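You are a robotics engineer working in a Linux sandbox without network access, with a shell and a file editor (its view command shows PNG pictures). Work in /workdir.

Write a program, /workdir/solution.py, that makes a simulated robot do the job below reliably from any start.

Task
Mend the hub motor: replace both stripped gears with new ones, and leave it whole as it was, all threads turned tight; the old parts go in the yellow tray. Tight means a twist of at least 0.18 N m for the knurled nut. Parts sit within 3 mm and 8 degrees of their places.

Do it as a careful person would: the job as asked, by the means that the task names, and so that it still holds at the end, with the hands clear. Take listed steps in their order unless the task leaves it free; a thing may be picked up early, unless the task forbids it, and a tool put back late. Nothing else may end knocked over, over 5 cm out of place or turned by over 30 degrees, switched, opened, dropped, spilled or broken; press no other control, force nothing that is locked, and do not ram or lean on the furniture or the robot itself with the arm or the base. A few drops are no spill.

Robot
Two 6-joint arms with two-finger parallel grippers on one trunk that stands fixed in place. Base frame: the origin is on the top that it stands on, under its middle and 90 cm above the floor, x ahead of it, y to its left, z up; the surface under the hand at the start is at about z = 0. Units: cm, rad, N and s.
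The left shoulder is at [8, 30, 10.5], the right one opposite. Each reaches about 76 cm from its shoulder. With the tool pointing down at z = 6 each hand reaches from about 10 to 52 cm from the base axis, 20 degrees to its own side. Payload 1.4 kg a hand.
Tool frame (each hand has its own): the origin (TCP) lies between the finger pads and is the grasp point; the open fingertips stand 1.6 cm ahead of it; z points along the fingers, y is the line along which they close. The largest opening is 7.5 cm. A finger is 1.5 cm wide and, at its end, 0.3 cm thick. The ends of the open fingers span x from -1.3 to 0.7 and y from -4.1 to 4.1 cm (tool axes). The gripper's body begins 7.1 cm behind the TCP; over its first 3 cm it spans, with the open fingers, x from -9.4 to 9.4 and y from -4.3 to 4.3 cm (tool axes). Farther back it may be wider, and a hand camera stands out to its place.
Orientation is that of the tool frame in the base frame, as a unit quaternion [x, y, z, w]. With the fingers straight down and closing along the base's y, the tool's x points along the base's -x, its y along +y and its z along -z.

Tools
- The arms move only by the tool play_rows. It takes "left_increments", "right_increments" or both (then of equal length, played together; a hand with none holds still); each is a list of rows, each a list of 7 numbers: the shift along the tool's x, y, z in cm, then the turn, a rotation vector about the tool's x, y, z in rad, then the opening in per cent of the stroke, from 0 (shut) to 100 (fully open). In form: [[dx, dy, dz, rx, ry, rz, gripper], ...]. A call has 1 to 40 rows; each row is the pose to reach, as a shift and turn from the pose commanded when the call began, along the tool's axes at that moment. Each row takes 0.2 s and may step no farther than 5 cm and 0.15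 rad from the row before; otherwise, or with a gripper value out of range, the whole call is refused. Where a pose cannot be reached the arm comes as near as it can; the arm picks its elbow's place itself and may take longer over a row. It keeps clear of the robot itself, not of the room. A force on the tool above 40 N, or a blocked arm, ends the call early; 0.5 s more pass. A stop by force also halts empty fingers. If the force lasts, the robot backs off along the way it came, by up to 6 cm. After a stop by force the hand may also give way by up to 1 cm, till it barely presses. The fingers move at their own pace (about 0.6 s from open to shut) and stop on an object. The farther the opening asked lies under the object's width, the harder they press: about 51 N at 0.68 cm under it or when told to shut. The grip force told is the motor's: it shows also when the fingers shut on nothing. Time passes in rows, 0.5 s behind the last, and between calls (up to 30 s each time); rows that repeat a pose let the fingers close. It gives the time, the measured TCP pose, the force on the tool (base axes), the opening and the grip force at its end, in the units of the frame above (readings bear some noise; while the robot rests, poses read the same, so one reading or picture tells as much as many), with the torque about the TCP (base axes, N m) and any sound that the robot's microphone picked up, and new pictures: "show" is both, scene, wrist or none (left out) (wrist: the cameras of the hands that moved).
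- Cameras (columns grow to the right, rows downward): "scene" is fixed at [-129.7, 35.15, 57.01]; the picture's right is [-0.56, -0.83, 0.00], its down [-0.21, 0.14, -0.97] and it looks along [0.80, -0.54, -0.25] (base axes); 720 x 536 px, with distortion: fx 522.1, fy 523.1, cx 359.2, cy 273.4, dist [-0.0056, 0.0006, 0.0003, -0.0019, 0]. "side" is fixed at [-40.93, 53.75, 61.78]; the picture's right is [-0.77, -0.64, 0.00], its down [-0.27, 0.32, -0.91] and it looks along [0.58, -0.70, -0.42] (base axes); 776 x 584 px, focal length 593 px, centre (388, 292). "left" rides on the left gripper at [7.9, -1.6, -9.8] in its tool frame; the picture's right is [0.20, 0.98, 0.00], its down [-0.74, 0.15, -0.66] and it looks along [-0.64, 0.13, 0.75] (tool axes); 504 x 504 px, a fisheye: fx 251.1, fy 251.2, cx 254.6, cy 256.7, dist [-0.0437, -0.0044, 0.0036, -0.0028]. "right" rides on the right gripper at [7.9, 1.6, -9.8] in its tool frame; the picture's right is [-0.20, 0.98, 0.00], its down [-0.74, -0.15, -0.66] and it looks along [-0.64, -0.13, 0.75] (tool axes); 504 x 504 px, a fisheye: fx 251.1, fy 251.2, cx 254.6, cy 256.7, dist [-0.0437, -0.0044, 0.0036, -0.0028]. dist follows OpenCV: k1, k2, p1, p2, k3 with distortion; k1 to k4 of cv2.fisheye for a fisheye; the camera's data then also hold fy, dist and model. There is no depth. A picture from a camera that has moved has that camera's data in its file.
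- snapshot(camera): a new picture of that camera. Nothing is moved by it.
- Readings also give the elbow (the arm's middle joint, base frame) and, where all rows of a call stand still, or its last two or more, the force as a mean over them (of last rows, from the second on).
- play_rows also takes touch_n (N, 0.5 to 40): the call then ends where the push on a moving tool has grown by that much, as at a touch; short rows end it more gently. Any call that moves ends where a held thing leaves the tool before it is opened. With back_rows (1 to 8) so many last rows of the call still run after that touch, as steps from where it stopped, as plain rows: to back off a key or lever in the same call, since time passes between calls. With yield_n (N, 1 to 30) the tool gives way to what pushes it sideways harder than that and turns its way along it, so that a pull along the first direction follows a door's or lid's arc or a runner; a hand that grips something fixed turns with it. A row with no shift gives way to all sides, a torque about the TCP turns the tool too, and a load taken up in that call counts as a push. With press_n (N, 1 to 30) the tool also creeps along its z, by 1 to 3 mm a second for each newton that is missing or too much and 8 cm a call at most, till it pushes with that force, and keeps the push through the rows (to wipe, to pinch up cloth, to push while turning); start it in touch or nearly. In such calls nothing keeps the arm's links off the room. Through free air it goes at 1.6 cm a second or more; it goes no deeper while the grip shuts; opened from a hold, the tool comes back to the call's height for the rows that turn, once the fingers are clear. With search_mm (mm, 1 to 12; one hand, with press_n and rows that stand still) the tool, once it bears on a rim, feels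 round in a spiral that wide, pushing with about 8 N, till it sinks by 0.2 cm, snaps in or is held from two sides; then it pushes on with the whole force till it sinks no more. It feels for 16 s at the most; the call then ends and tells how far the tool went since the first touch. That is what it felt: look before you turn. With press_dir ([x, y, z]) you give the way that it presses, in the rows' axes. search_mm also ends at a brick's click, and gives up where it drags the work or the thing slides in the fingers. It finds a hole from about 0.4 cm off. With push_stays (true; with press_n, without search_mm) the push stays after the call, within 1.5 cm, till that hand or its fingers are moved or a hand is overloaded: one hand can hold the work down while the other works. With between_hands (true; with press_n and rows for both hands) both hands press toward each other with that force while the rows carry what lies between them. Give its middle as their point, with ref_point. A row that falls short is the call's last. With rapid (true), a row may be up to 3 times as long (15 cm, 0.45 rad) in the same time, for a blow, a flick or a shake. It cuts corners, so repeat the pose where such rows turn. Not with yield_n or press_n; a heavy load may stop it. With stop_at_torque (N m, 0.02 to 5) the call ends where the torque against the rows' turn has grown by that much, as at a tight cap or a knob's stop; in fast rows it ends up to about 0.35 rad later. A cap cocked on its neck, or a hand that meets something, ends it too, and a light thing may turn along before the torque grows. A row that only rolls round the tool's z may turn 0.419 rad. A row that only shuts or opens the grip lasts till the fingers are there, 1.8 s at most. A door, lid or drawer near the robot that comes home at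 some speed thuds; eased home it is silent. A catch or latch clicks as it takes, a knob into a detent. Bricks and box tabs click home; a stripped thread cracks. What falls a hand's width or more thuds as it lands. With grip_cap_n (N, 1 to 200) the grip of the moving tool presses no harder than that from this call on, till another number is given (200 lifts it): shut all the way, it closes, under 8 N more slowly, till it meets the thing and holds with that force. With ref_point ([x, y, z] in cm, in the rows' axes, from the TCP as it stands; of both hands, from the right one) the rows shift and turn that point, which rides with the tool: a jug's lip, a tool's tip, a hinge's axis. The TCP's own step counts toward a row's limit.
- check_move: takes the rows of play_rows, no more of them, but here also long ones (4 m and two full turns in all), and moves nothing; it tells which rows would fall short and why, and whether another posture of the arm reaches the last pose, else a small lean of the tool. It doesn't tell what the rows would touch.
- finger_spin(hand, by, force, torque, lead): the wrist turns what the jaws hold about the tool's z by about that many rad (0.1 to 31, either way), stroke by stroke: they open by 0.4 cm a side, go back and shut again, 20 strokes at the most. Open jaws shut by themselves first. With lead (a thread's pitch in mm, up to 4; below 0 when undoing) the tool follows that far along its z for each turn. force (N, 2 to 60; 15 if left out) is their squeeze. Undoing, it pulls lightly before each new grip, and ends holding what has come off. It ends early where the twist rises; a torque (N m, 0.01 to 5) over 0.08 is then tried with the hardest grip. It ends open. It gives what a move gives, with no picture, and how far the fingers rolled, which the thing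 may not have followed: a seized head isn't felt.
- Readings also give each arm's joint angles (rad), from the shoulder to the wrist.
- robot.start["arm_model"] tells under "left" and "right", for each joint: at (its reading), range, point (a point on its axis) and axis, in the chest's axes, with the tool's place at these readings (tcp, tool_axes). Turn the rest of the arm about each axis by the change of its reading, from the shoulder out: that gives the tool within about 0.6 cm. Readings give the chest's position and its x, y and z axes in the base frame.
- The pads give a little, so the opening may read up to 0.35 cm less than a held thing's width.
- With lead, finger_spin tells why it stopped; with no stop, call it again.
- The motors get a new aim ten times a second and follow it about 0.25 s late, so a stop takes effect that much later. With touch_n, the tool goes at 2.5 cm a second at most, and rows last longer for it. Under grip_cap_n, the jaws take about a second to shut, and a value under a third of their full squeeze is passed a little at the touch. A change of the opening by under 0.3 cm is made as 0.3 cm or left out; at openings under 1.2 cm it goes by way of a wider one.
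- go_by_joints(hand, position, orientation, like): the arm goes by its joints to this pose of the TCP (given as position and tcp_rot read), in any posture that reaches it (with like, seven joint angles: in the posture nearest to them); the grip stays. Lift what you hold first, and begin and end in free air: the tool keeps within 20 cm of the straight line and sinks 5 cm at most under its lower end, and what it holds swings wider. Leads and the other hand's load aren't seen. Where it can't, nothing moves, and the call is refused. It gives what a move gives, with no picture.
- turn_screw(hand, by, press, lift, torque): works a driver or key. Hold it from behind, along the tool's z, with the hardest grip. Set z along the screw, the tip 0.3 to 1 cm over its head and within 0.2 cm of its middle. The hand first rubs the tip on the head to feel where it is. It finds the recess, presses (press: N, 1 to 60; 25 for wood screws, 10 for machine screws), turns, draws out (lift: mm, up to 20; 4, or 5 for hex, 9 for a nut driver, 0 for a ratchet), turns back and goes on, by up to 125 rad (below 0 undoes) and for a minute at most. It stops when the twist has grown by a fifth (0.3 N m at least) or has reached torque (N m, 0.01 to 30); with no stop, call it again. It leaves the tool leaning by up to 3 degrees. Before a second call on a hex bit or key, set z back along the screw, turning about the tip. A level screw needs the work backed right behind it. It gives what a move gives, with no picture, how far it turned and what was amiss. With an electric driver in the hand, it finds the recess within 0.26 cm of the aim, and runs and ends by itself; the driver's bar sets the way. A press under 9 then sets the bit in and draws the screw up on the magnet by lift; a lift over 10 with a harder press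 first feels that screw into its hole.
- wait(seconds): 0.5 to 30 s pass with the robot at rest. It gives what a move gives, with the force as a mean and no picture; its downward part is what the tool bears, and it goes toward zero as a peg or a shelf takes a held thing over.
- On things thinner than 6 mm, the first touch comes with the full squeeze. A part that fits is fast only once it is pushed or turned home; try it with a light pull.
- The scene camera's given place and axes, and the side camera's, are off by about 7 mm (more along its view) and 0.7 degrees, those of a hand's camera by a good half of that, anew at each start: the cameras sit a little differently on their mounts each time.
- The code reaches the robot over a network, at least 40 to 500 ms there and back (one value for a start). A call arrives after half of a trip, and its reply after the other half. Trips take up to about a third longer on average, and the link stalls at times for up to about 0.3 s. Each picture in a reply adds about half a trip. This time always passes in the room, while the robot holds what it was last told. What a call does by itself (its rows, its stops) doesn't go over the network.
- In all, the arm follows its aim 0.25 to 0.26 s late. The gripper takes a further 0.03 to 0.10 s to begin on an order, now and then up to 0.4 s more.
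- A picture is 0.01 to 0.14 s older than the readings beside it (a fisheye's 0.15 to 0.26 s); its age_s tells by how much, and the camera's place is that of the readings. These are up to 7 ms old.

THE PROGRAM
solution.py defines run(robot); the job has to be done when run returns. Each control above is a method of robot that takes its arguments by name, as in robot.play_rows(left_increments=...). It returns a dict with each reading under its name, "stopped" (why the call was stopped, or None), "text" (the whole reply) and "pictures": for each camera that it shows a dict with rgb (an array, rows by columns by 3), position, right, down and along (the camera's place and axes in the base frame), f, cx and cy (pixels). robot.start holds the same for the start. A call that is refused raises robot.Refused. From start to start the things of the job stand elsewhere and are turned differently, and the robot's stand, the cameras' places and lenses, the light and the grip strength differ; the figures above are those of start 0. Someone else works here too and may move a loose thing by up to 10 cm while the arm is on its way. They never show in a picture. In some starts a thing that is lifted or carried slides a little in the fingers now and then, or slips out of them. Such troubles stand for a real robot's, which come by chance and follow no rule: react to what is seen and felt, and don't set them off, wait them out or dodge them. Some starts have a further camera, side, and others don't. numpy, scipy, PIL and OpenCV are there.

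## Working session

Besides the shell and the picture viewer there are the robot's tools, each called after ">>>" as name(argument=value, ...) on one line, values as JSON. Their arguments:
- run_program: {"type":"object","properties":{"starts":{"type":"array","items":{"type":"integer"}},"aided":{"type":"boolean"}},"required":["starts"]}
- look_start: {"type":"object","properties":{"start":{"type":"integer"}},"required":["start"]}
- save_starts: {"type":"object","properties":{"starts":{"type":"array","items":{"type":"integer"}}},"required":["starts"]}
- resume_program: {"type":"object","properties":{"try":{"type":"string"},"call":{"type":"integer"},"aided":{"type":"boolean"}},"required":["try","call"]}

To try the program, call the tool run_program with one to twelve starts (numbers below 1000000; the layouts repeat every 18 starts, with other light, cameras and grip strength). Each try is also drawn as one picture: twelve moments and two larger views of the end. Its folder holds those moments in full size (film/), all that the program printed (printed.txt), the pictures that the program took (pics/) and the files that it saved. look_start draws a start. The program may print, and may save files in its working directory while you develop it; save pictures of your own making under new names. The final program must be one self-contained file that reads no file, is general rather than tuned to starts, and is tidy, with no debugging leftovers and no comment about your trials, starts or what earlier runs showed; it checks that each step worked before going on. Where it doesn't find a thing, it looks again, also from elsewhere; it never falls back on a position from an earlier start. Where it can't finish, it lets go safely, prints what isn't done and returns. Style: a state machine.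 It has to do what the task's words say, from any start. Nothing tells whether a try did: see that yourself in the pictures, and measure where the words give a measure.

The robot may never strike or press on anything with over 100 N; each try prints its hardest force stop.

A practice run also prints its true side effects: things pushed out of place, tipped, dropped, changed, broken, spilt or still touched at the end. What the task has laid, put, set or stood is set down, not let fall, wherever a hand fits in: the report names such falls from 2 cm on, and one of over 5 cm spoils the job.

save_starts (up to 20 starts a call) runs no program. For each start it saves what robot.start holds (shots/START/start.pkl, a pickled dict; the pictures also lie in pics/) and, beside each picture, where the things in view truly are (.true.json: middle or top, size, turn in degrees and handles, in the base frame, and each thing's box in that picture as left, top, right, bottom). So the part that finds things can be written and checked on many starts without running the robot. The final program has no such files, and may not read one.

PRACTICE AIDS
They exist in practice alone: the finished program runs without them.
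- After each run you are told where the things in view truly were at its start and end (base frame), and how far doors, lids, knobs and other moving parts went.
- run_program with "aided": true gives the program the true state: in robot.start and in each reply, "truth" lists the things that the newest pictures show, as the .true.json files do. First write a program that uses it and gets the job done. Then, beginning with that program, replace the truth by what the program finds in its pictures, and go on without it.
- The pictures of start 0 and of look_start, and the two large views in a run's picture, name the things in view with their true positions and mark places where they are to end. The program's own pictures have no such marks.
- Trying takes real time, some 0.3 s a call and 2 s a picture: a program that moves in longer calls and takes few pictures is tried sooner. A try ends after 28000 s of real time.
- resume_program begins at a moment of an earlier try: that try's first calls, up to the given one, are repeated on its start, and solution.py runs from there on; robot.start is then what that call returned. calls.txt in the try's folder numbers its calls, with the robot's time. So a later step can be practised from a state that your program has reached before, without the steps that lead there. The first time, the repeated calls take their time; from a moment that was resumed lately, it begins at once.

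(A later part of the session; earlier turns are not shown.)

```bash
cd /workdir/dev; cat src/k_job.py | head -420
```

```text
# ---------------------------------------------------------------- the job

TIGHT = 0.18        # N m
# Places to look from, in groups: degrees round the shoulder, and reach.
SEARCH_ROUNDS = [[(-48, 32), (-58, 43), (-70, 40)], [(-70, 28), (-45, 28), (-25, 25), (0, 32)], [(10, 25), (30, 33), (45, 30), (65, 26)]]


class Job:
    """The state machine: each state is a method that gives the next one.

    steps lists what is left to do: each a part and the state that takes it once it is in the hand, or
    no part and a state that works on the motor.
    """

    def __init__(self, robot):
        self.robot, self.hand = robot, Hand(robot)
        self.home = self.hand.pose
        self.room = self.part = self.grasp = self.hold = None
        self.shell, self.axle = Thing("motor", RIM), Thing("axle", AXLE)
        self.tray = Thing("yellow tray", TRAY, YELLOW)
        self.nut = Part("nut", NUT, RED, 0.8, 30, Pose(11.4 * UP), AXLE_TOP - 11.4)
        self.spacer = Part("spacer", SPACER, BLUE, 0.8, 15, Pose(10.4 * UP), AXLE_TOP - 10.4)
        self.cover = Part("cover", COVER, PALE, 3.2, 40, Pose(6.8 * UP), 4.0)
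        self.retainer = Part("retainer", RETAINER, YELLOW, 1.0, 30, Pose(7.4 * UP), AXLE_TOP - 7.4)
        self.old = [Part("stripped gear", OLD_GEAR, BROWN, 1.68, 30) for _ in range(2)]
        self.new = [Part("new gear", GEAR, PALE, 1.68, 30, entry=PIN_TOP - GEAR_SEAT) for _ in range(2)]
        self.stack = [self.nut, self.spacer, self.cover, self.retainer]
        self.steps = [(None, "make_room"), (None, "survey"), *((part, "park") for part in self.stack), (None, "inspect"),
                      *((gear, "scrap") for gear in self.old),
                      *((part, "mount") for part in self.new + self.stack[::-1]), (None, "tighten"), (None, "review")]
        self.setbacks = 0

    def run(self):
        state = self.choose
        while state:
            dev.state(self, state)  # dev
            try:
                state = state()
            except (Setback, self.robot.Refused) as trouble:
                print(f"Setback: {trouble}")
                dev.note("SETBACK", trouble)  # dev
                self.setbacks += 1
                state = self.recover if self.setbacks <= 6 else self.give_up
            except GiveUp as trouble:
                print(f"Cannot go on: {trouble}")
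                state = self.give_up

    # ------------------------------------------------------------ states

    def choose(self):
        if not self.steps:
            return self.finish
        self.part, goal = self.steps[0]
        if self.part is None or self.hold:
            return getattr(self, goal)
        return self.approach if self.part.pose else self.search

    def step_done(self):
        self.steps.pop(0)
        self.setbacks = 0
        return self.choose

    def make_room(self):
        """Draws the idle right hand up, back and aside."""
        rows = [[11 * share, -8 * share, -7 * share, 0, 0, 0, 100] for share in np.linspace(0.125, 1, 8).tolist()]
        self.robot.play_rows(right_increments=rows)
        return self.step_done

    def survey(self):
        """Finds the motor, corrects the arm's readings by it and notes what stands round it."""
        hand = self.hand
        hand.resume()
        face, views = calibrate(hand, find_motor(hand))
        self.shell.pose = self.axle.pose = Pose(face - FACE_HEIGHT * UP)
        for part in self.stack:
            part.pose = self.seat_of(part)
        self.room = Room(hand, views, self.shell.pose.p)
        self.room.things = [self.shell, self.axle, self.tray, *self.stack, *self.old, *self.new]
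        for thing in self.tray, *self.new:
            thing.pose = self.room.spot(thing, views)
        return self.step_done

    def search(self):
        self.seek(self.part)
        return self.choose

    def approach(self):
        """Brings the open hand over the part and makes sure that it is there."""
        part, goal = self.steps[0]
        if part is self.nut and self.on_thread():
            return self.unscrew
        if goal == "scrap" and self.tray.pose is None:
            self.seek(self.tray)
        if goal == "scrap" and self.in_tray(part.pose.p):
            return self.step_done
        seat = self.seat_of(part) if goal == "mount" else None
        try:
            self.grasp, twist = best_grasp(self.room, part, self.shell.pose, seat, 70 * DEG if part is self.nut else 0)
        except Setback:
            if seat is None:
                raise
            self.steps.insert(0, (part, "park"))
            raise
        self.room.travel(way_out(part.pose, self.shell.pose)[-1] @ self.grasp, part.opening)
        self.confirm(part, self.hand.look())
        if self.shell.shape is RIM and self.in_motor(part.pose):
            part.seat = Pose(part.seat.p, turn_z(part.pose.yaw))
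        part.pose = part.pose @ Pose(np.zeros(3), turn_z(-twist))
        self.grasp = Pose(np.zeros(3), turn_z(twist)) @ self.grasp
        return self.take

    def take(self):
        """Grips the part and lifts it clear."""
        hand, part = self.hand, self.part
        part.bad_grasps.append(bearing(-self.grasp.R[:, 0]))

        def over(height):
            return part.pose @ self.grasp.raised(height)

        hand.move(*(pose @ self.grasp for pose in way_out(part.pose, self.shell.pose)[-2::-1]), over(2.2), pace=1)
        self.confirm(part, hand.look(), 0.15)
        hand.creep(over(1.6), over(1.0), pace=0.3)
        hand.creep(over(0), pace=0.4)
        if (hand.pose.p - over(0).p) @ part.pose.R[:, 2] > 0.4:
            raise Setback(f"the fingers met something over the {part.name}")
        self.close_on(part)
        slack = at_height(hand.slack, 0)
        hand.move(*((pose @ self.grasp).moved(slack) for pose in way_out(part.pose, self.shell.pose)), pace=0.5)
        part.bad_grasps.clear()
        self.check_hold(hand.look())
        return self.choose

    def unscrew(self):
        """Undoes the nut, stroke by stroke, and lifts it off once a light pull draws it up."""
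        hand, nut = self.hand, self.nut
        turning = self.nut_turning()
        self.room.travel(turning(-MOST_ROLL, 1.5), nut.opening)
        self.sight_motor(hand.look())
        hand.move(turning(-MOST_ROLL, 0.3))
        heights = []
        for stroke in range(24):
            hand.creep(turning(-MOST_ROLL), pace=0.3)
            heights.append(self.nut_height(hand.look()))
            if stroke >= 5 and heights[-1] - heights[-6] < 0.15:
                break
            self.close_on(nut, 200 if heights[-1] < nut.seat.p[2] + 0.2 else None)
            hand.spin(turning(0, 0.1), turning(MOST_ROLL, 0.2))
            if heights[-1] > THREAD_TOP - 0.3:
                before = hand.pose.p[2]
                hand.move(turning(MOST_ROLL, 0.85), pace=0.3, rest=2)
                dev.note("pull", hand.pose.p[2] - before)  # dev
                if hand.pose.p[2] - before > 0.3:
                    hand.move(turning(MOST_ROLL, 1.8), pace=0.3)
                    self.check_hold(hand.look())
                    if self.level_of(nut) > AXLE_TOP + 0.3:
                        return self.choose
                hand.move(turning(MOST_ROLL, 0.2), pace=0.3)
            self.let_go()
            nut.pose = nut.pose.raised(PITCH * MOST_ROLL / np.pi)
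            hand.spin(turning(0, 0.2), turning(-MOST_ROLL, 0.3))
        raise Setback("the nut does not come off")

    def park(self):
        """Stands the part on a free spot of the bench."""
        hand, part = self.hand, self.part
        spot = self.room.free_spot(part)
        facing = bearing(-self.hold.inverse().R[:, 0])
        place = Pose(spot, turn_z(bearing(spot - hand.shoulder) - facing))
        self.carry(place.raised(4))
        hand.move(place.raised(1.2) @ self.hold.inverse(), pace=0.8)
        hand.creep(place.raised(0.6) @ self.hold.inverse(), pace=0.3)
        self.set_down()
        self.withdraw()
        self.confirm(part, hand.look())
        return self.step_done

    def inspect(self):
        """Looks into the open motor: where the pins and the ring's teeth are, and which gears are stripped."""
        hand, views = self.hand, []
        for side in -1, 1:
            above = self.shell.pose.p + 14.5 * UP + side * 2.5 * np.cross(UP, unit(at_height(self.shell.pose.p - hand.shoulder, 0)))
            self.room.travel(hand.least_leaning(above, -side * 40 * DEG), STROKE)
            views.append(hand.look())
        centre, spread = self.shell.pose.p, [0.1, 0.1, HELD_FAST, HELD_FAST, HELD_FAST, 0.08]
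        hubs, share = max((HUBS.fit(views, Pose(centre, turn_z(yaw)), spread, (5, 3, 2))
                           for yaw in np.arange(0, HUBS.period, 0.17)), key=lambda fit: fit[1])
        screens = [(AXLE, hubs)] + [(GEAR, hubs @ gear_seat(pin)) for pin in range(3)]
        rings = [SHELL.fit(views, Pose(hubs.p, turn_z(hubs.yaw + pin * HUBS.period)), spread[:5] + [0.02], (3, 2, 1.5), screens=screens)
                 for pin in range(3)]
        ring, ring_share = min(rings, key=lambda fit: abs(wrap(fit[0].yaw - hubs.yaw, HUBS.period)) / 0.03 - 10 * fit[1])
        errors = [[colour_error(GEAR, ring @ gear_seat(pin), views, colour, screens[:1]) for colour in (BROWN, PALE)]
                  for pin in range(3)]
        stripped = [pin for pin, (brown, pale) in enumerate(errors) if brown < pale]
        dev.note("inspect", hubs.p, hubs.yaw / DEG, share, [(round(fit[0].yaw / DEG, 1), round(fit[1], 2)) for fit in rings], ring.yaw / DEG, np.ravel(errors), stripped)  # dev
        if min(share, ring_share) < 0.45 or len(stripped) != 2:
            raise Setback("the motor's inside was not made out")
        for part in self.stack:
            yaw = self.seat_of(part).yaw - ring.yaw
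            part.seat = Pose(part.seat.p, turn_z(yaw - wrap(yaw, part.shape.period) if part.shape.period else yaw))
        self.shell.shape, self.shell.pose, self.axle.pose = SHELL, ring, ring
        for pin, old, new in zip(stripped, self.old, self.new):
            old.seat = new.seat = gear_seat(pin)
            old.pose = self.seat_of(old)
        sound, = {0, 1, 2} - set(stripped)
        self.room.things.append(Thing("sound gear", GEAR, PALE, ring @ gear_seat(sound)))
        return self.step_done

    def scrap(self):
        """Sets the stripped gear down in the tray."""
        hand, gear, tray = self.hand, self.part, self.tray
        if tray.pose is None:
            self.seek(tray)
        self.room.travel(self.tray_stance().raised(5.5), thing=gear, hold=self.hold)
        view = hand.look()
        self.check_hold(view)
        self.confirm(tray, view)
        stance = self.tray_stance()
        hand.move(stance.raised(5), stance.raised(1.2), pace=0.8)
        hand.creep(stance.raised(0.6), pace=0.3)
        self.set_down()
        hand.move(hand.aim.backed(6), pace=0.8)
        gear.pose = self.brown_patch(hand.look(), gear)
        if gear.pose is None:
            gear.lose(tray.pose.p)
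            raise Setback("the stripped gear does not show in the tray")
        return self.step_done

    def mount(self):
        """Threads the part onto its pin or the axle, down to its seat."""
        hand, part = self.hand, self.part
        depth = THREAD_TOP - part.seat.p[2] if part is self.nut else 0.0

        def over(height):
            return self.seat_of(part).raised(height) @ self.hold.inverse()

        way = way_out(self.seat_of(part), self.shell.pose)
        if not (hand.reaches(over(depth)) and self.room.clearance(self.room.obstacles(part), over(depth), hand.width) > -0.15):
            self.steps.insert(0, (part, "park"))
            raise Setback(f"the {part.name} has to be gripped anew")
        self.carry(way[-1])
        hand.move(*(pose @ self.hold.inverse() for pose in way[-2::-1]), over(part.entry + 1.1), pace=0.6)
        view = hand.look()
        self.check_hold(view)
        self.sight_motor(view)
        hand.creep(*(over(part.entry + height) for height in (0.8, 0.5, 0.2)))
        slack = at_height(hand.slack, 0)
        dev.note("entry miss", (hand.pose.p - over(part.entry + 0.2).p) * 10, "turn", hand.pose.way_to(over(0))[3:] / DEG)  # dev
        for height in np.linspace(part.entry - 0.7, depth - 0.4, int(np.ceil((part.entry - depth + 0.7) / 1.1))):
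            hand.move(over(height).moved(slack), pace=0.2)
            short = hand.pose.p[2] - over(max(height, depth - 0.2)).p[2]
            if short > 0.45:
                self.wiggle(slack, depth)
                hand.move(over(height).moved(slack), pace=0.2)
                if hand.pose.p[2] - over(max(height, depth - 0.2)).p[2] > 0.45:
                    raise Setback(f"the {part.name} does not go down")
        self.check_hold(hand.look())
        dev.note("down", self.level_of(part) - part.seat.p[2] - depth)  # dev
        if self.level_of(part) - part.seat.p[2] - depth > 0.3:
            raise Setback(f"the {part.name} has not reached its seat")
        if part is self.nut:
            return self.start_thread
        self.let_go()
        self.withdraw()
        return self.check_seat

    def check_seat(self):
        part, view = self.part, self.hand.look()
        self.sight_motor(view)
        seat = self.seat_of(part)
        part.pose, share = self.height_fit(part, view, seat)
        dev.note("seat", part.name, (part.pose.p - seat.p) * 10, wrap(part.pose.yaw - seat.yaw) / DEG, share)  # dev
        if share < 0.4:
            part.lose(seat.p)
            raise Setback(f"the {part.name} does not show at its seat")
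        if part.pose.p[2] - seat.p[2] > 0.25:
            raise Setback(f"the {part.name} sits too high")
        part.pose = seat
        return self.step_done

    def start_thread(self):
        """Turns the nut into its thread before it is let go."""
        hand, seat = self.hand, self.seat_of(self.nut)
        down = Pose(at_height(seat.p, self.shell.pose.p[2] + THREAD_TOP - 0.4), seat.R)
        rolls = np.linspace(0, -MOST_ROLL - hand.roll_of(hand.aim), 5)
        hand.move(*(down.moved(0, roll * UP) @ self.hold.inverse() for roll in rolls), pace=1)
        self.let_go()
        self.nut.pose = down.raised(0.35)
        return self.step_done

    def tighten(self):
        """Runs the nut down with a light grip, then turns it home while the twist is read."""
        hand, nut = self.hand, self.nut
        turning, heights = self.nut_turning(), []
        if norm(hand.pose.p - turning(0).p) > 2:
            self.room.travel(turning(0, 1.5), nut.opening)
        while True:
            hand.spin(turning(0, 0.2), turning(MOST_ROLL, 0.3))
            hand.creep(turning(MOST_ROLL), pace=0.3)
            heights.append(self.nut_height(hand.look()))
            seated = heights[-1] < nut.seat.p[2] + 0.12
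            if len(heights) > 24 or not seated and len(heights) > 4 and heights[-5] - heights[-1] < 0.12:
                raise Setback("the nut does not run down")
            if seated and self.turn_home(turning):
                return self.step_done
            if not seated:
                self.close_on(nut, 22)
                hand.spin(turning(0, -0.2), turning(-MOST_ROLL, -0.25))
                dev.note("run down", hand.torque[2])  # dev
                self.let_go()
                nut.pose = nut.pose.raised(-PITCH * MOST_ROLL / np.pi)

    def review(self):
        """A last look at the whole motor."""
        hand = self.hand
        hand.move(hand.aim.raised(1.5), pace=0.8)
        self.room.travel(hand.least_leaning(self.shell.pose.p + 16 * UP), STROKE)
        view = hand.look()
        self.sight_motor(view)
        for part in self.cover, self.nut:
            pose, share = self.height_fit(part, view, self.seat_of(part))
            dev.note("review", part.name, (pose.p - self.seat_of(part).p) * 10, share)  # dev
            if share < 0.4 or abs(pose.p[2] - self.seat_of(part).p[2]) > 0.25:
                raise Setback(f"the {part.name} is not in its place")
        return self.step_done

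    def finish(self):
        self.room.travel(self.hand.least_leaning(at_height(self.home.p, self.room.bench + 16)), STROKE)
        print("The motor is mended.")

    def recover(self):
        """Gets the hand clear, with the part if it still holds it."""
        hand, part = self.hand, self.part
        hand.resume()
        if self.hold and not self.grips(part):
            part.lose(hand.pose.p)
            self.hold = None
        if self.room is None:
            return self.choose
        if self.hold:
            hand.move(*(pose @ self.hold.inverse() for pose in way_out(hand.pose @ self.hold, self.shell.pose)), pace=0.5)
        else:
            hand.grip(max(hand.width, (part or self.nut).opening))
            hand.move(hand.aim.backed(3), pace=0.8)
        return self.choose

    def give_up(self):
        """Sets down what the hand holds, draws back and tells what is left."""
        left = [f"{goal} the {part.name}" if part else goal for part, goal in self.steps]
        for last_act in self.recover, self.park_if_held, self.retire:
            with contextlib.suppress(Setback, GiveUp, self.robot.Refused):
                last_act()
        print("Not done: " + ", ".join(left) + ".")

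    def park_if_held(self):
        if self.hold:
            self.park()

    def retire(self):
        if self.room and not self.hold:
            self.room.travel(self.hand.least_leaning(at_height(self.home.p, self.room.bench + 16)), STROKE)

    # ------------------------------------------------------------ looking

    def seat_of(self, part):
        return self.shell.pose @ part.seat

    def level_of(self, part):
        return part.pose.p[2] - self.shell.pose.p[2]

    def on_thread(self):
        return norm((self.nut.pose.p - self.shell.pose.p)[:2]) < 0.5 and self.level_of(self.nut) < THREAD_TOP + 0.2

    def in_motor(self, pose):
        return norm((pose.p - self.shell.pose.p)[:2]) < 5

    def in_tray(self, points, margin=0.0):
        return self.tray.pose is not None and (np.abs(self.tray.pose.into(points)[..., :2]) < np.subtract(TRAY_FLOOR, margin)).all(-1)

    def screens(self, thing):
        """What may stand before the thing in a picture."""
        near = [(shape, pose) for shape, pose in self.room.others(thing) if norm((pose.p - thing.pose.p)[:2]) < 18]
        return [(shape, pose) for shape, pose in near if shape is not TRAY]

    def sight_motor(self, view):
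        """Corrects the motor's place by its cover if that is on, else by its shell."""
        closed = self.cover.pose is not None and norm(self.cover.pose.p - self.seat_of(self.cover).p) < 0.5
        thing = self.cover if closed else self.shell
        spread = [0.1, 0.1, HELD_FAST, HELD_FAST, HELD_FAST, 0.01 if thing.shape.period else HELD_FAST]
        pose, share = thing.shape.fit([view], thing.pose, spread, (4, 3, 2, 1.5), screens=self.screens(thing))
        dev.note("motor", thing.name, (pose.p - thing.pose.p) * 10, pose.yaw / DEG, share)  # dev
        if share > 0.45:
            shift = pose @ thing.pose.inverse()
            for other in self.room.things:
                if other.pose and self.in_motor(other.pose) and not (self.hold and other is self.part):
                    other.pose = shift @ other.pose
        return share > 0.45

    def confirm(self, thing, view, spread=0.4):
        """Corrects the thing's place by the view; where it is not seen there, it counts as lost."""
        shape, pose = thing.shape, thing.pose
        if self.in_motor(pose) and self.sight_motor(view) and shape is OLD_GEAR and norm(thing.pose.p - self.seat_of(thing).p) < 0.3:
            share, pose = 1.0, thing.pose
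        else:
            yaws = np.arange(0, shape.period, 0.17) if shape is RETAINER and spread > 0.2 else [0.0]
            spreads = [spread, spread, HELD_FAST, HELD_FAST, HELD_FAST, 0.1 if shape.period else HELD_FAST]
            fits = [shape.fit([view], thing.pose @ Pose(np.zeros(3), turn_z(wrap(yaw, shape.period or 1))), spreads,
                              (8, 5, 3, 2, 1.5) if spread > 0.2 else (4, 3, 2, 1.5), screens=self.screens(thing)) for yaw in yaws]
            pose, share = max(fits, key=lambda fit: fit[1])
        off_colour = colour_error(shape, pose, [view], thing.colour, self.screens(thing))
        dev.note("confirm", thing.name, (pose.p - thing.pose.p) * 10, pose.yaw / DEG, share, off_colour)  # dev
        if share < 0.45 or off_colour > 1.8:
            thing.lose(thing.pose.p)
            raise Setback(f"the {thing.name} is not where it was")
        thing.pose = pose

    def height_fit(self, part, view, pose):
        """Fits a part that is on the axle or a pin, so that only its height is in doubt."""
        spread = [0.03, 0.03, 0.2, HELD_FAST, HELD_FAST, 0.05 if part.shape.period else HELD_FAST]
```

```bash
cd /workdir/dev; sed -n 420,600p src/k_job.py
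```

```text
        spread = [0.03, 0.03, 0.2, HELD_FAST, HELD_FAST, 0.05 if part.shape.period else HELD_FAST]
        return max((part.shape.fit([view], pose.raised(height), spread, screens=self.screens(part)) for height in (0, 0.45, 0.9)),
                   key=lambda fit: fit[1])

    def nut_height(self, view):
        pose, share = self.height_fit(self.nut, view, Pose(at_height(self.shell.pose.p, self.nut.pose.p[2] - 0.1)))
        dev.note("nut", pose.p[2] - self.shell.pose.p[2], share, view.agreed)  # dev
        if share < 0.4:
            raise Setback("the nut does not show on the axle")
        self.nut.pose = Pose(at_height(self.shell.pose.p, pose.p[2]))
        return self.level_of(self.nut)

    def check_hold(self, view):
        """Makes sure that the part is still in the fingers, and measures how it sits there."""
        part = self.part
        if not self.grips(part):
            raise Setback(f"the {part.name} has slipped out of the fingers")
        screens = [(AXLE, self.axle.pose)]
        twist = 0.1 if part.shape.period else HELD_FAST
        pose, share = part.shape.fit([view], view.tool @ self.hold, [0.15, 0.08, 0.05, 0.02, 0.04, twist], axes=view.tool.R, screens=screens)
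        dev.note("hold", part.name, self.hold.way_to(view.tool.inverse() @ pose) * [10, 10, 10, 57, 57, 57], share, "pad", pose.into(view.tool.out(PAD)))  # dev
        if share > 0.45:
            self.hold = view.tool.inverse() @ pose
        part.pose = view.tool @ self.hold

    def brown_patch(self, view, gear):
        """The pose of a gear in the tray that is not the other one, by its redder colour; None if there is none."""
        grid = plan_grid(self.tray.pose.p + 1.2 * UP, 9)
        rgb, shown = view.colours(view.project(grid)), in_sight(view, grid) & self.in_tray(grid, 0.3)
        redness = log_colour(rgb) @ [1, -1, 0]
        patch = shown & (redness > np.percentile(redness[shown], 30) + 0.13) if shown.any() else shown
        for other in self.old:
            if other is not gear and other.pose:
                patch &= norm((grid - other.pose.p)[..., :2]) > 2.3
        cells = blobs(patch, 3 / CELL ** 2)
        dev.note("patch", [len(c) * CELL ** 2 for c in cells])  # dev
        return Pose(grid[cells[0][:, 1], cells[0][:, 0]].mean(0) - 0.8 * UP) if cells else None

    def seek(self, thing):
        """Looks for a thing round where it was lost, then over the bench from right to left."""
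        hand, bench = self.hand, self.room.bench
        rounds = [[(angle * DEG, reach) for angle, reach in stations] for stations in SEARCH_ROUNDS]
        if thing.lost_at is not None:
            way = thing.lost_at - hand.shoulder
            rounds.insert(0, [(bearing(way) + side * 0.3, np.clip(norm(way[:2]) - 2, 25, 44)) for side in (-1, 0, 1)])
        for stations in rounds:
            views = []
            for angle, reach in stations:
                with contextlib.suppress(Setback):
                    hand.resume()
                    stance = hand.least_leaning(at_height(hand.shoulder + reach * heading(angle), bench + (19 if self.hold else 16)))
                    self.room.travel(stance, None if self.hold else STROKE, self.part, self.hold)
                    views.append(hand.look())
            thing.pose = self.room.spot(thing, views)
            if thing.pose:
                return
        raise Setback(f"the {thing.name} was not found")

    # ------------------------------------------------------------ handling

    def grips(self, part):
        return -0.5 < self.hand.width - 2 * part.shape.hub < 0.3 and self.hand.opening == 0

    def close_on(self, part, squeeze=None):
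        self.hand.grip(0, squeeze or part.squeeze)
        if not self.grips(part):
            raise Setback(f"the fingers did not close on the {part.name}")
        self.hold = self.hand.pose.inverse() @ part.pose

    def let_go(self):
        """Takes the arm's push off the part and opens the fingers."""
        hand, part = self.hand, self.part or self.nut
        if hand.slack[2] < -0.15:
            hand.move(hand.aim.raised(-hand.slack[2]), pace=0.3, rest=0)
        hand.grip(part.opening)
        self.hold = None

    def withdraw(self):
        """Draws the open fingers back from the part that they have let go."""
        hand, part = self.hand, self.part
        grasp = part.pose.inverse() @ hand.aim
        hand.move(*(pose @ grasp for pose in way_out(part.pose, self.shell.pose)), pace=0.8)

    def carry(self, place):
        """Brings the held part to a place in the air."""
        self.room.travel(place @ self.hold.inverse(), thing=self.part, hold=self.hold)
        self.check_hold(self.hand.look())

    def set_down(self):
        """Lowers the held part from just over a top until that bears it, and lets go."""
        hand = self.hand
        free = hand.slack[2]
        for _ in range(5):
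            hand.move(hand.aim.raised(-0.35), pace=0.18)
            if free - hand.slack[2] > 0.25:
                self.part.pose = hand.pose @ self.hold
                dev.note("set down", self.part.pose.p, self.part.pose.tilt / DEG, self.room.bench)  # dev
                self.part.pose = Pose(self.part.pose.p, turn_z(self.part.pose.yaw))
                return self.let_go()
        raise Setback(f"nothing bore the {self.part.name}")

    def wiggle(self, slack, depth):
        """Circles and twists the blocked part, pressing lightly, so that it finds its way in."""
        hand = self.hand
        seat = self.seat_of(self.part)
        here = Pose(at_height(seat.p + slack, (hand.pose @ self.hold).p[2] - 0.4), seat.R)
        dev.note("wiggle at", here.p[2] + 0.4 - seat.p[2] - depth)  # dev
        angles = np.arange(0, 6 * np.pi, 0.8)
        hand.move(*(here.moved((0.15 + 0.012 * angle) * heading(angle), 0.09 * np.sin(0.6 * angle) * UP) @ self.hold.inverse()
                    for angle in angles), here @ self.hold.inverse())

    def tray_stance(self):
        """The tool's pose that stands the held gear on a free part of the tray's floor."""
        hand, gear, tray = self.hand, self.part, self.tray.pose
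        spots = tray.out([[x, y, TRAY.top] for x in np.arange(-3.2, 3.3, 0.8) for y in (-1.7, 0, 1.7)])
        taken = [other.pose.p for other in self.old if other is not gear and other.pose]
        obstacles, options = self.room.obstacles(gear), []
        for spot, lean in itertools.product(spots, np.arange(15, 56, 5) * DEG):
            stance = hand.stance(spot, lean)
            skin = (stance @ self.hold).out(gear.shape.skin)
            stance = stance.moved(spot - at_height(skin.mean(0), skin[:, 2].min()))
            gap = min(self.room.clearance(obstacles, stance, gear.opening), *(norm((spot - place)[:2]) - 3.8 for place in taken), 1.2)
            options.append((gap - 2 * lean - 0.03 * norm(spot - hand.shoulder), gap, stance))
        for _, gap, stance in sorted(options, key=lambda option: -option[0]):
            if gap > 0.2 and hand.reaches(stance.raised(5.5), stance):
                dev.note("tray stance", stance.p, np.arccos(-stance.R[2, 2]) / DEG, gap)  # dev
                return stance
        raise Setback("the tray is out of reach")

    def nut_turning(self):
        """Gives a function for the tool's pose that holds the nut on the axle, at a roll and a height over it."""
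        hand, nut, axis = self.hand, self.nut, self.shell.pose.p
        outward = bearing(axis - hand.shoulder)
        top = Pose(axis + (THREAD_TOP + 0.9) * UP)
        lean = next((lean for lean in np.arange(0, 14, 2) * DEG
                     if hand.reaches(*(top @ nut.grasp(outward + roll, lean) for roll in np.linspace(-1, 1, 5) * MOST_ROLL))), 10 * DEG)
        dev.note("nut lean", lean / DEG)  # dev
        return lambda roll, height=0.0: Pose(nut.pose.p + height * UP) @ nut.grasp(outward + roll, lean)

    def turn_home(self, turning):
        """One slow stroke with the hardest grip; tells whether the nut took a twist well over the one asked for."""
        hand = self.hand
        rolls = np.arange(MOST_ROLL, -MOST_ROLL, -15 * DEG)
        friction = []
        for roll in rolls[1:4]:
            hand.move(turning(roll), pace=1, rest=2)
            friction.append(hand.torque[2])
        hand.move(turning(rolls[0]))
        self.close_on(self.nut, 200)
        twists = []
        for roll in rolls[1:]:
            hand.move(turning(roll), pace=1, rest=2)
            twists.append(hand.torque[2] - max(friction))
            tight = twists[-1] > 1.5 * TIGHT or len(twists) > 3 and min(twists[-4:]) > 1.15 * TIGHT
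            if tight:
                break
        dev.note("turn home", np.array(friction), np.array(twists), hand.squeeze)  # dev
        self.let_go()
        return tight


def run(robot):
    Job(robot).run()
```

```bash
cd /workdir/dev; cat src/a_geometry.py src/b_camera.py src/c_map.py
```

```text
import contextlib
import functools
import itertools

import cv2
import numpy as np
from scipy.ndimage import gaussian_filter1d
from scipy.spatial.transform import Rotation

UP = np.array([0.0, 0.0, 1.0])
DEG = np.pi / 180


class Setback(Exception):
    """A step did not work; the state machine looks again and decides anew."""


class GiveUp(Exception):
    """The job cannot be finished."""


# ---------------------------------------------------------------- geometry

def turn(vector):
    return cv2.Rodrigues(np.asarray(vector, float))[0]


def turn_z(angle):
    return turn([0.0, 0.0, angle])


def turn_vector(matrix):
    return Rotation.from_matrix(matrix).as_rotvec()


def turn_between(a, b):
    """The shortest turn that takes the unit vector a to b."""
    axis = np.cross(a, b)
    return turn(axis * np.arctan2(norm(axis), a @ b) / (norm(axis) + 1e-12))


def norm(v):
    return np.linalg.norm(v, axis=-1)


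def unit(v):
    return v / (norm(v)[..., None] + 1e-12)


def wrap(angle, period=2 * np.pi):
    return (angle + period / 2) % period - period / 2


def heading(angle):
    return np.stack([np.cos(angle), np.sin(angle), np.zeros_like(angle)], -1)


def bearing(v):
    return np.arctan2(v[..., 1], v[..., 0])


def at_height(point, z):
    return np.array([point[0], point[1], z])


def orthonormal(matrix):
    u, _, v = np.linalg.svd(matrix)
    return u @ v


class Pose:
    """A frame: its origin p and its axes, the columns of R."""

    def __init__(self, p, R=None):
        self.p = np.array(p, float)
        self.R = np.eye(3) if R is None else R

    def __matmul__(self, other):
        return Pose(self.out(other.p), self.R @ other.R)

    def inverse(self):
        return Pose(-self.p @ self.R, self.R.T)

    def out(self, points):
        return np.asarray(points, float) @ self.R.T + self.p

    def into(self, points):
        return (np.asarray(points, float) - self.p) @ self.R

    def moved(self, shift, rotation=(0.0, 0.0, 0.0)):
        return Pose(self.p + shift, turn(rotation) @ self.R)

    def raised(self, height):
        return self.moved(height * UP)

    def backed(self, way):
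        """Drawn back along its own z."""
        return self.moved(-way * self.R[:, 2])

    @property
    def yaw(self):
        return bearing(self.R[:, 0])

    @property
    def tilt(self):
        return np.arccos(np.clip(self.R[2, 2], -1, 1))

    def way_to(self, other):
        return np.r_[other.p - self.p, turn_vector(other.R @ self.R.T)]

    def towards(self, other, share):
        way = self.way_to(other) * share
        return self.moved(way[:3], way[3:])


def gauss_newton(residuals, x, steps=6, robust=None):
    """Least squares for x, which is counted in standard deviations of a prior at zero."""
    x = np.array(x, float)
    for _ in range(steps):
        r = residuals(x)
        jacobian = np.stack([residuals(x + d) - r for d in np.eye(len(x)) * 1e-4], 1) / 1e-4
        weighted = jacobian.T / (1 + (r / robust) ** 2) if robust else jacobian.T
        step = np.linalg.solve(weighted @ jacobian + np.eye(len(x)), weighted @ r + x)
        x -= step
        if np.abs(jacobian @ step).max(initial=0) < 0.02:
            break
    return x


# ---------------------------------------------------------------- pictures

class View:
    """A picture of the hand's fisheye camera, with the camera's pose."""

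    def __init__(self, picture):
        self.rgb = np.asarray(picture["rgb"], np.uint8)
        self.focal = np.array([picture["f"], picture.get("fy", picture["f"])])
        self.centre = np.array([picture["cx"], picture["cy"]])
        self.bend = np.array(picture["dist"][:4], float)
        axes = np.stack([picture["right"], picture["down"], picture["along"]], 1)
        self.told = Pose(picture["position"], orthonormal(axes))
        self.pose = self.told
        self.hidden = np.zeros(self.rgb.shape[:2], bool)

    def _stretch(self, angle):
        s, k = angle * angle, self.bend
        return 1 + s * (k[0] + s * (k[1] + s * (k[2] + s * k[3])))

    def pixels(self, local):
        """Where points, given in the camera's frame, show."""
        off = np.hypot(local[..., 0], local[..., 1]) + 1e-12
        angle = np.minimum(np.arctan2(off, local[..., 2]), 1.4)
        return local[..., :2] * (angle * self._stretch(angle) / off)[..., None] * self.focal + self.centre

    def project(self, points):
        return self.pixels(self.pose.into(points))

    def slopes(self, local):
        """Derivatives of pixels() by the points."""
        return np.stack([self.pixels(local + d) - self.pixels(local - d) for d in np.eye(3) * 1e-3], -1) / 2e-3

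    def local_rays(self, uv):
        flat = (np.asarray(uv, float) - self.centre) / self.focal
        angle = off = norm(flat)
        for _ in range(10):
            angle = off / self._stretch(np.minimum(angle, 1.4))
        return np.concatenate([unit(flat) * np.sin(angle)[..., None], np.cos(angle)[..., None]], -1)

    def rays(self, uv):
        return self.local_rays(uv) @ self.pose.R.T

    def on_level(self, uv, z):
        """Where the rays through these pixels meet the level z."""
        rays = self.rays(uv)
        return self.pose.p + rays * ((z - self.pose.p[2]) / np.minimum(rays[..., 2], -1e-3))[..., None]

    def shows(self, uv):
        """Which pixels lie in the picture's circle and are not behind the gripper."""
        rows, columns = self.hidden.shape
        inside = norm(uv - self.centre) < 0.485 * columns
        inside &= (uv > 2).all(-1) & (uv < [columns - 3, rows - 3]).all(-1)
        index = np.where(inside[..., None], uv + 0.5, 0).astype(int)
        return inside & ~self.hidden[index[..., 1], index[..., 0]]

    def colours(self, uv, image=None):
        image = self.rgb.astype(np.float32) if image is None else image
        grid = np.asarray(uv, np.float32)
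        flat = grid.reshape(-1, 2)
        spare = -len(flat) % 512
        rows = np.concatenate([flat, np.zeros((spare, 2), np.float32)]).reshape(-1, 512, 2)
        taken = cv2.remap(image, rows[..., 0], rows[..., 1], cv2.INTER_CUBIC)
        return taken.reshape(len(flat) + spare, -1)[:len(flat)].reshape(grid.shape[:-1] + image.shape[2:])


def find_edges(image, view, uv, normals, reach, sign):
    """The offset, along each normal, of the best edge near it. sign 1: the image falls along the normal."""
    offsets = np.arange(-reach - 2, reach + 2.01, 0.5)
    profile = view.colours(uv[:, None] + offsets[:, None] * normals[:, None], image)
    slope = 2 * gaussian_filter1d(profile.reshape(len(uv), len(offsets), -1), 1.2, axis=1, order=1)
    strength = norm(slope) * (slope.sum(2) * sign[:, None] <= 0)
    nearness = np.exp(-0.5 * (offsets / (reach + 0.5)) ** 2)
    best = (strength * nearness)[:, 3:-3].argmax(1) + 3
    before, peak, after = (strength[np.arange(len(uv)), best + k] for k in (-1, 0, 1))
    found = (peak >= before) & (peak >= after) & (peak > 5)
    return offsets[best] + 0.25 * (before - after) / np.minimum(before - 2 * peak + after, -1e-6), found


def fit_outline(views, outline, spread, reaches, images=None, noise=0.5):
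    """Fits the parameters of an outline to the edges in the views.

    outline(parameters, view) gives, in the camera's frame, points and the directions along and out of the
    outline at them, then which of them count and each edge's sign. spread is the parameters' prior, round zero.
    Returns the parameters, the share of the points that lie on an edge, and their number.
    """
    spread = np.asarray(spread, float)
    images = images or [view.rgb.astype(np.float32) for view in views]
    x = np.zeros(len(spread))
    for reach in reaches:
        seen, counted = [], 0
        for view, image in zip(views, images):
            points, along, outward, counts, sign = outline(x * spread, view)
            uv = view.pixels(points)
            tangents = unit(view.pixels(points + 0.01 * along) - uv)
            normals = tangents[:, ::-1] * [1, -1]
            normals *= np.where(((view.pixels(points + 0.01 * outward) - uv) * normals).sum(1) < 0, -1, 1)[:, None]
            counts = counts & view.shows(uv)
            offset, found = find_edges(image, view, uv, normals, reach, sign)
            found &= counts
            counted += counts.sum()
            seen.append((view, found, (uv + normals * offset[:, None])[found], normals[found]))

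        def residuals(x):
            return np.concatenate([((view.pixels(outline(x * spread, view)[0][found]) - uv) * normals).sum(1)
                                   for view, found, uv, normals in seen]) / noise

        x = gauss_newton(residuals, x, 3, max(0.6, reach / 4) / noise)
    on_edge = int((np.abs(residuals(x)) * noise < 0.9).sum())
    return x * spread, on_edge / max(counted, 1), on_edge


# ---------------------------------------------------------------- a map of the room's features

def features(view):
    """SIFT points of a view and their descriptors, scaled so that a dot product tells their likeness."""
    grey = cv2.cvtColor(view.rgb, cv2.COLOR_RGB2GRAY)
    sift = cv2.SIFT_create(contrastThreshold=0.022, enable_precise_upscale=True)
    keys, descriptors = sift.detectAndCompute(grey, None)
    if descriptors is None:
        return np.zeros((0, 2)), np.zeros((0, 128), np.float32)
    uv = np.array([key.pt for key in keys])
    keep = view.shows(uv) & (np.array([key.size for key in keys]) < 14)
    return uv[keep], np.sqrt(descriptors / descriptors.sum(1, keepdims=True))[keep]


def best_pairs(likeness, allowed, ratio):
    """Rows and columns that choose each other, clearly, among the allowed pairs."""
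    score = np.where(allowed, likeness, 0)
    if min(score.shape) < 2:
        return np.zeros(0, int), np.zeros(0, int)
    columns = score.argmax(1)
    second, first = np.partition(score, -2, 1)[:, -2:].T
    rows = np.arange(len(columns))
    good = (score.argmax(0)[columns] == rows) & (first > 0.86) & (1 - first < ratio * (1 - second))
    return rows[good], columns[good]


def pose_slopes(view, pose, points):
    """Pixels of the points, and their derivatives by the points and by a shift and turn of the camera."""
    local = pose.into(points)
    by_point = view.slopes(local) @ pose.R.T
    return view.pixels(local), by_point, np.concatenate([-by_point, np.cross(by_point, (points - pose.p)[:, None])], 2)


class FeatureMap:
    """Feature points in space, from a bundle adjustment that also corrects the poses of the given views."""

    def __init__(self, views):
        found = [features(view) for view in views]
        for gate, ratio, softness in ((0.05, 0.55, (4, 3, 2, 1.5, 1, 1, 0.7, 0.7)), (0.005, 0.7, (1, 0.7, 0.5, 0.5, 0.5))):
            self.points, owner, index, uv, descriptors = self._tracks(views, found, gate, ratio)
            for soft in softness:
                error, firmness = self._adjust(views, owner, index, uv, soft)
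        good = (error < 1.0) & (np.bincount(index, error < 1.0)[index] >= 2)
        self.support = np.bincount(owner[good], minlength=len(views))
        self.index, self.descriptors = index[good], descriptors[good]
        self.covariance = 0.3 ** 2 * np.linalg.inv(firmness)

    @staticmethod
    def _tracks(views, found, gate, ratio):
        """Chains matching features through the views and gives each chain a first place."""
        rays = [view.rays(uv) for view, (uv, _) in zip(views, found)]
        chains = {}
        for i, a in enumerate(views):
            for j, b in enumerate(views[:i]):
                base = b.pose.p - a.pose.p
                if norm(base) < 2:
                    continue
                allowed = np.abs(unit(np.cross(base, rays[i])) @ rays[j].T) < gate
                allowed &= (rays[i] @ unit(base))[:, None] > rays[j] @ unit(base) - gate
                for m, n in zip(*best_pairs(found[i][1] @ found[j][1].T, allowed, ratio)):
                    one, other = chains.get((i, m), {i: m}), chains.get((j, n), {j: n})
                    if not one.keys() & other.keys():
                        joined = {**one, **other}
                        chains.update({key: joined for key in joined.items()})
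        depths = np.geomspace(8, 500, 60)
        points, sightings = [], []
        for chain in {id(chain): chain for chain in chains.values() if len(chain) >= 3}.values():
            eyes = np.array([views[i].pose.p for i in chain])
            towards = np.array([rays[i][m] for i, m in chain.items()])
            places = eyes[0] + depths[:, None] * towards[0]
            misfit = norm(unit(places[:, None] - eyes) - towards).mean(1)
            if misfit.min() < gate + 0.01:
                sightings += [(i, len(points), m) for i, m in chain.items()]
                points.append(places[misfit.argmin()])
        if len(points) < 60:
            raise Setback("too few features to correct the arm's readings by")
        owner, index, _ = np.array(sightings).T
        return (np.array(points), owner, index, np.array([found[i][0][m] for i, _, m in sightings]),
                np.array([found[i][1][m] for i, _, m in sightings]))

    def _adjust(self, views, owner, index, uv, soft):
        """One robust step of the bundle adjustment."""
        n, m = len(views), len(self.points)
        cameras, camera_pull = np.zeros((n, 6, n, 6)), np.zeros((n, 6))
        firmness, point_pull = np.tile(np.eye(3) * 1e-6, (m, 1, 1)), np.zeros((m, 3))
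        link, error = np.zeros((m, n, 6, 3)), np.zeros(len(uv))
        prior = np.array([0.1] * 3 + [1.0] * 3)
        for i, view in enumerate(views):
            mine = owner == i
            k = index[mine]
            pixels, by_point, by_pose = pose_slopes(view, view.pose, self.points[k])
            r = pixels - uv[mine]
            error[mine] = norm(r)
            w = 1 / (1 + (norm(r) / soft) ** 2)
            cameras[i, :, i] = np.einsum("k,kai,kaj->ij", w, by_pose, by_pose) + np.diag(prior)
            camera_pull[i] = np.einsum("k,kai,ka->i", w, by_pose, r) + prior * view.told.way_to(view.pose)
            firmness[k] += np.einsum("k,kai,kaj->kij", w, by_point, by_point)
            point_pull[k] += np.einsum("k,kai,ka->ki", w, by_point, r)
            link[k, i] = np.einsum("k,kai,kaj->kij", w, by_pose, by_point)
        link = link.reshape(m, 6 * n, 3)
        loose = np.linalg.inv(firmness)
        gain = link @ loose
        reduced = cameras.reshape(6 * n, 6 * n) - np.tensordot(gain, link, ([0, 2], [0, 2]))
        step = -np.linalg.solve(reduced, camera_pull.ravel() - np.einsum("kij,kj->i", gain, point_pull))
        shift = -np.einsum("kij,kj->ki", loose, point_pull + step @ link)
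        most = 0.3 * norm(self.points - views[0].pose.p)
        self.points += shift * np.minimum(1, most / (norm(shift) + 1e-9))[:, None]
        for view, way in zip(views, step.reshape(n, 6)):
            view.pose = view.pose.moved(way[:3], way[3:])
        return error, firmness

    def reframe(self, views, pivot, rotation, scale):
        """Turns and scales the map and its views about a point."""
        self.points = pivot + scale * (self.points - pivot) @ rotation.T
        self.covariance = rotation @ self.covariance @ rotation.T
        for view in views:
            view.pose = Pose(pivot + scale * rotation @ (view.pose.p - pivot), rotation @ view.pose.R)

    def locate(self, view, spread):
        """Corrects view.pose, good to about spread (shifts, turns), by the map; tells how many points agreed."""
        uv, descriptors = features(view)
        expected = view.project(self.points)[self.index]
        near = np.abs(uv[:, None] - expected).max(2) < 10
        rows, columns = best_pairs(descriptors @ self.descriptors.T, near, 1.01)
        if len(rows) < 12:
            return 0
        uv, index = uv[rows], self.index[columns]
        pose, prior = view.pose, np.repeat(spread, 3) ** -2.0
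        for soft in (12, 6, 3, 2, 2):
            pixels, by_point, by_pose = pose_slopes(view, pose, self.points[index])
            trust = np.linalg.inv(by_point @ self.covariance[index] @ by_point.transpose(0, 2, 1) + 0.3 ** 2 * np.eye(2))
            r = pixels - uv
            misfit = np.einsum("ka,kab,kb->k", r, trust, r)
            weighted = (trust @ by_pose) / (1 + misfit / soft ** 2)[:, None, None]
            way = -np.linalg.solve(np.einsum("kai,kaj->ij", weighted, by_pose) + np.diag(prior),
                                   np.einsum("kai,ka->i", weighted, r) + prior * view.pose.way_to(pose))
            pose = pose.moved(way[:3], way[3:])
        agreed = int((misfit < 9).sum())
        if agreed >= 12:
            view.pose = pose
        return agreed
```

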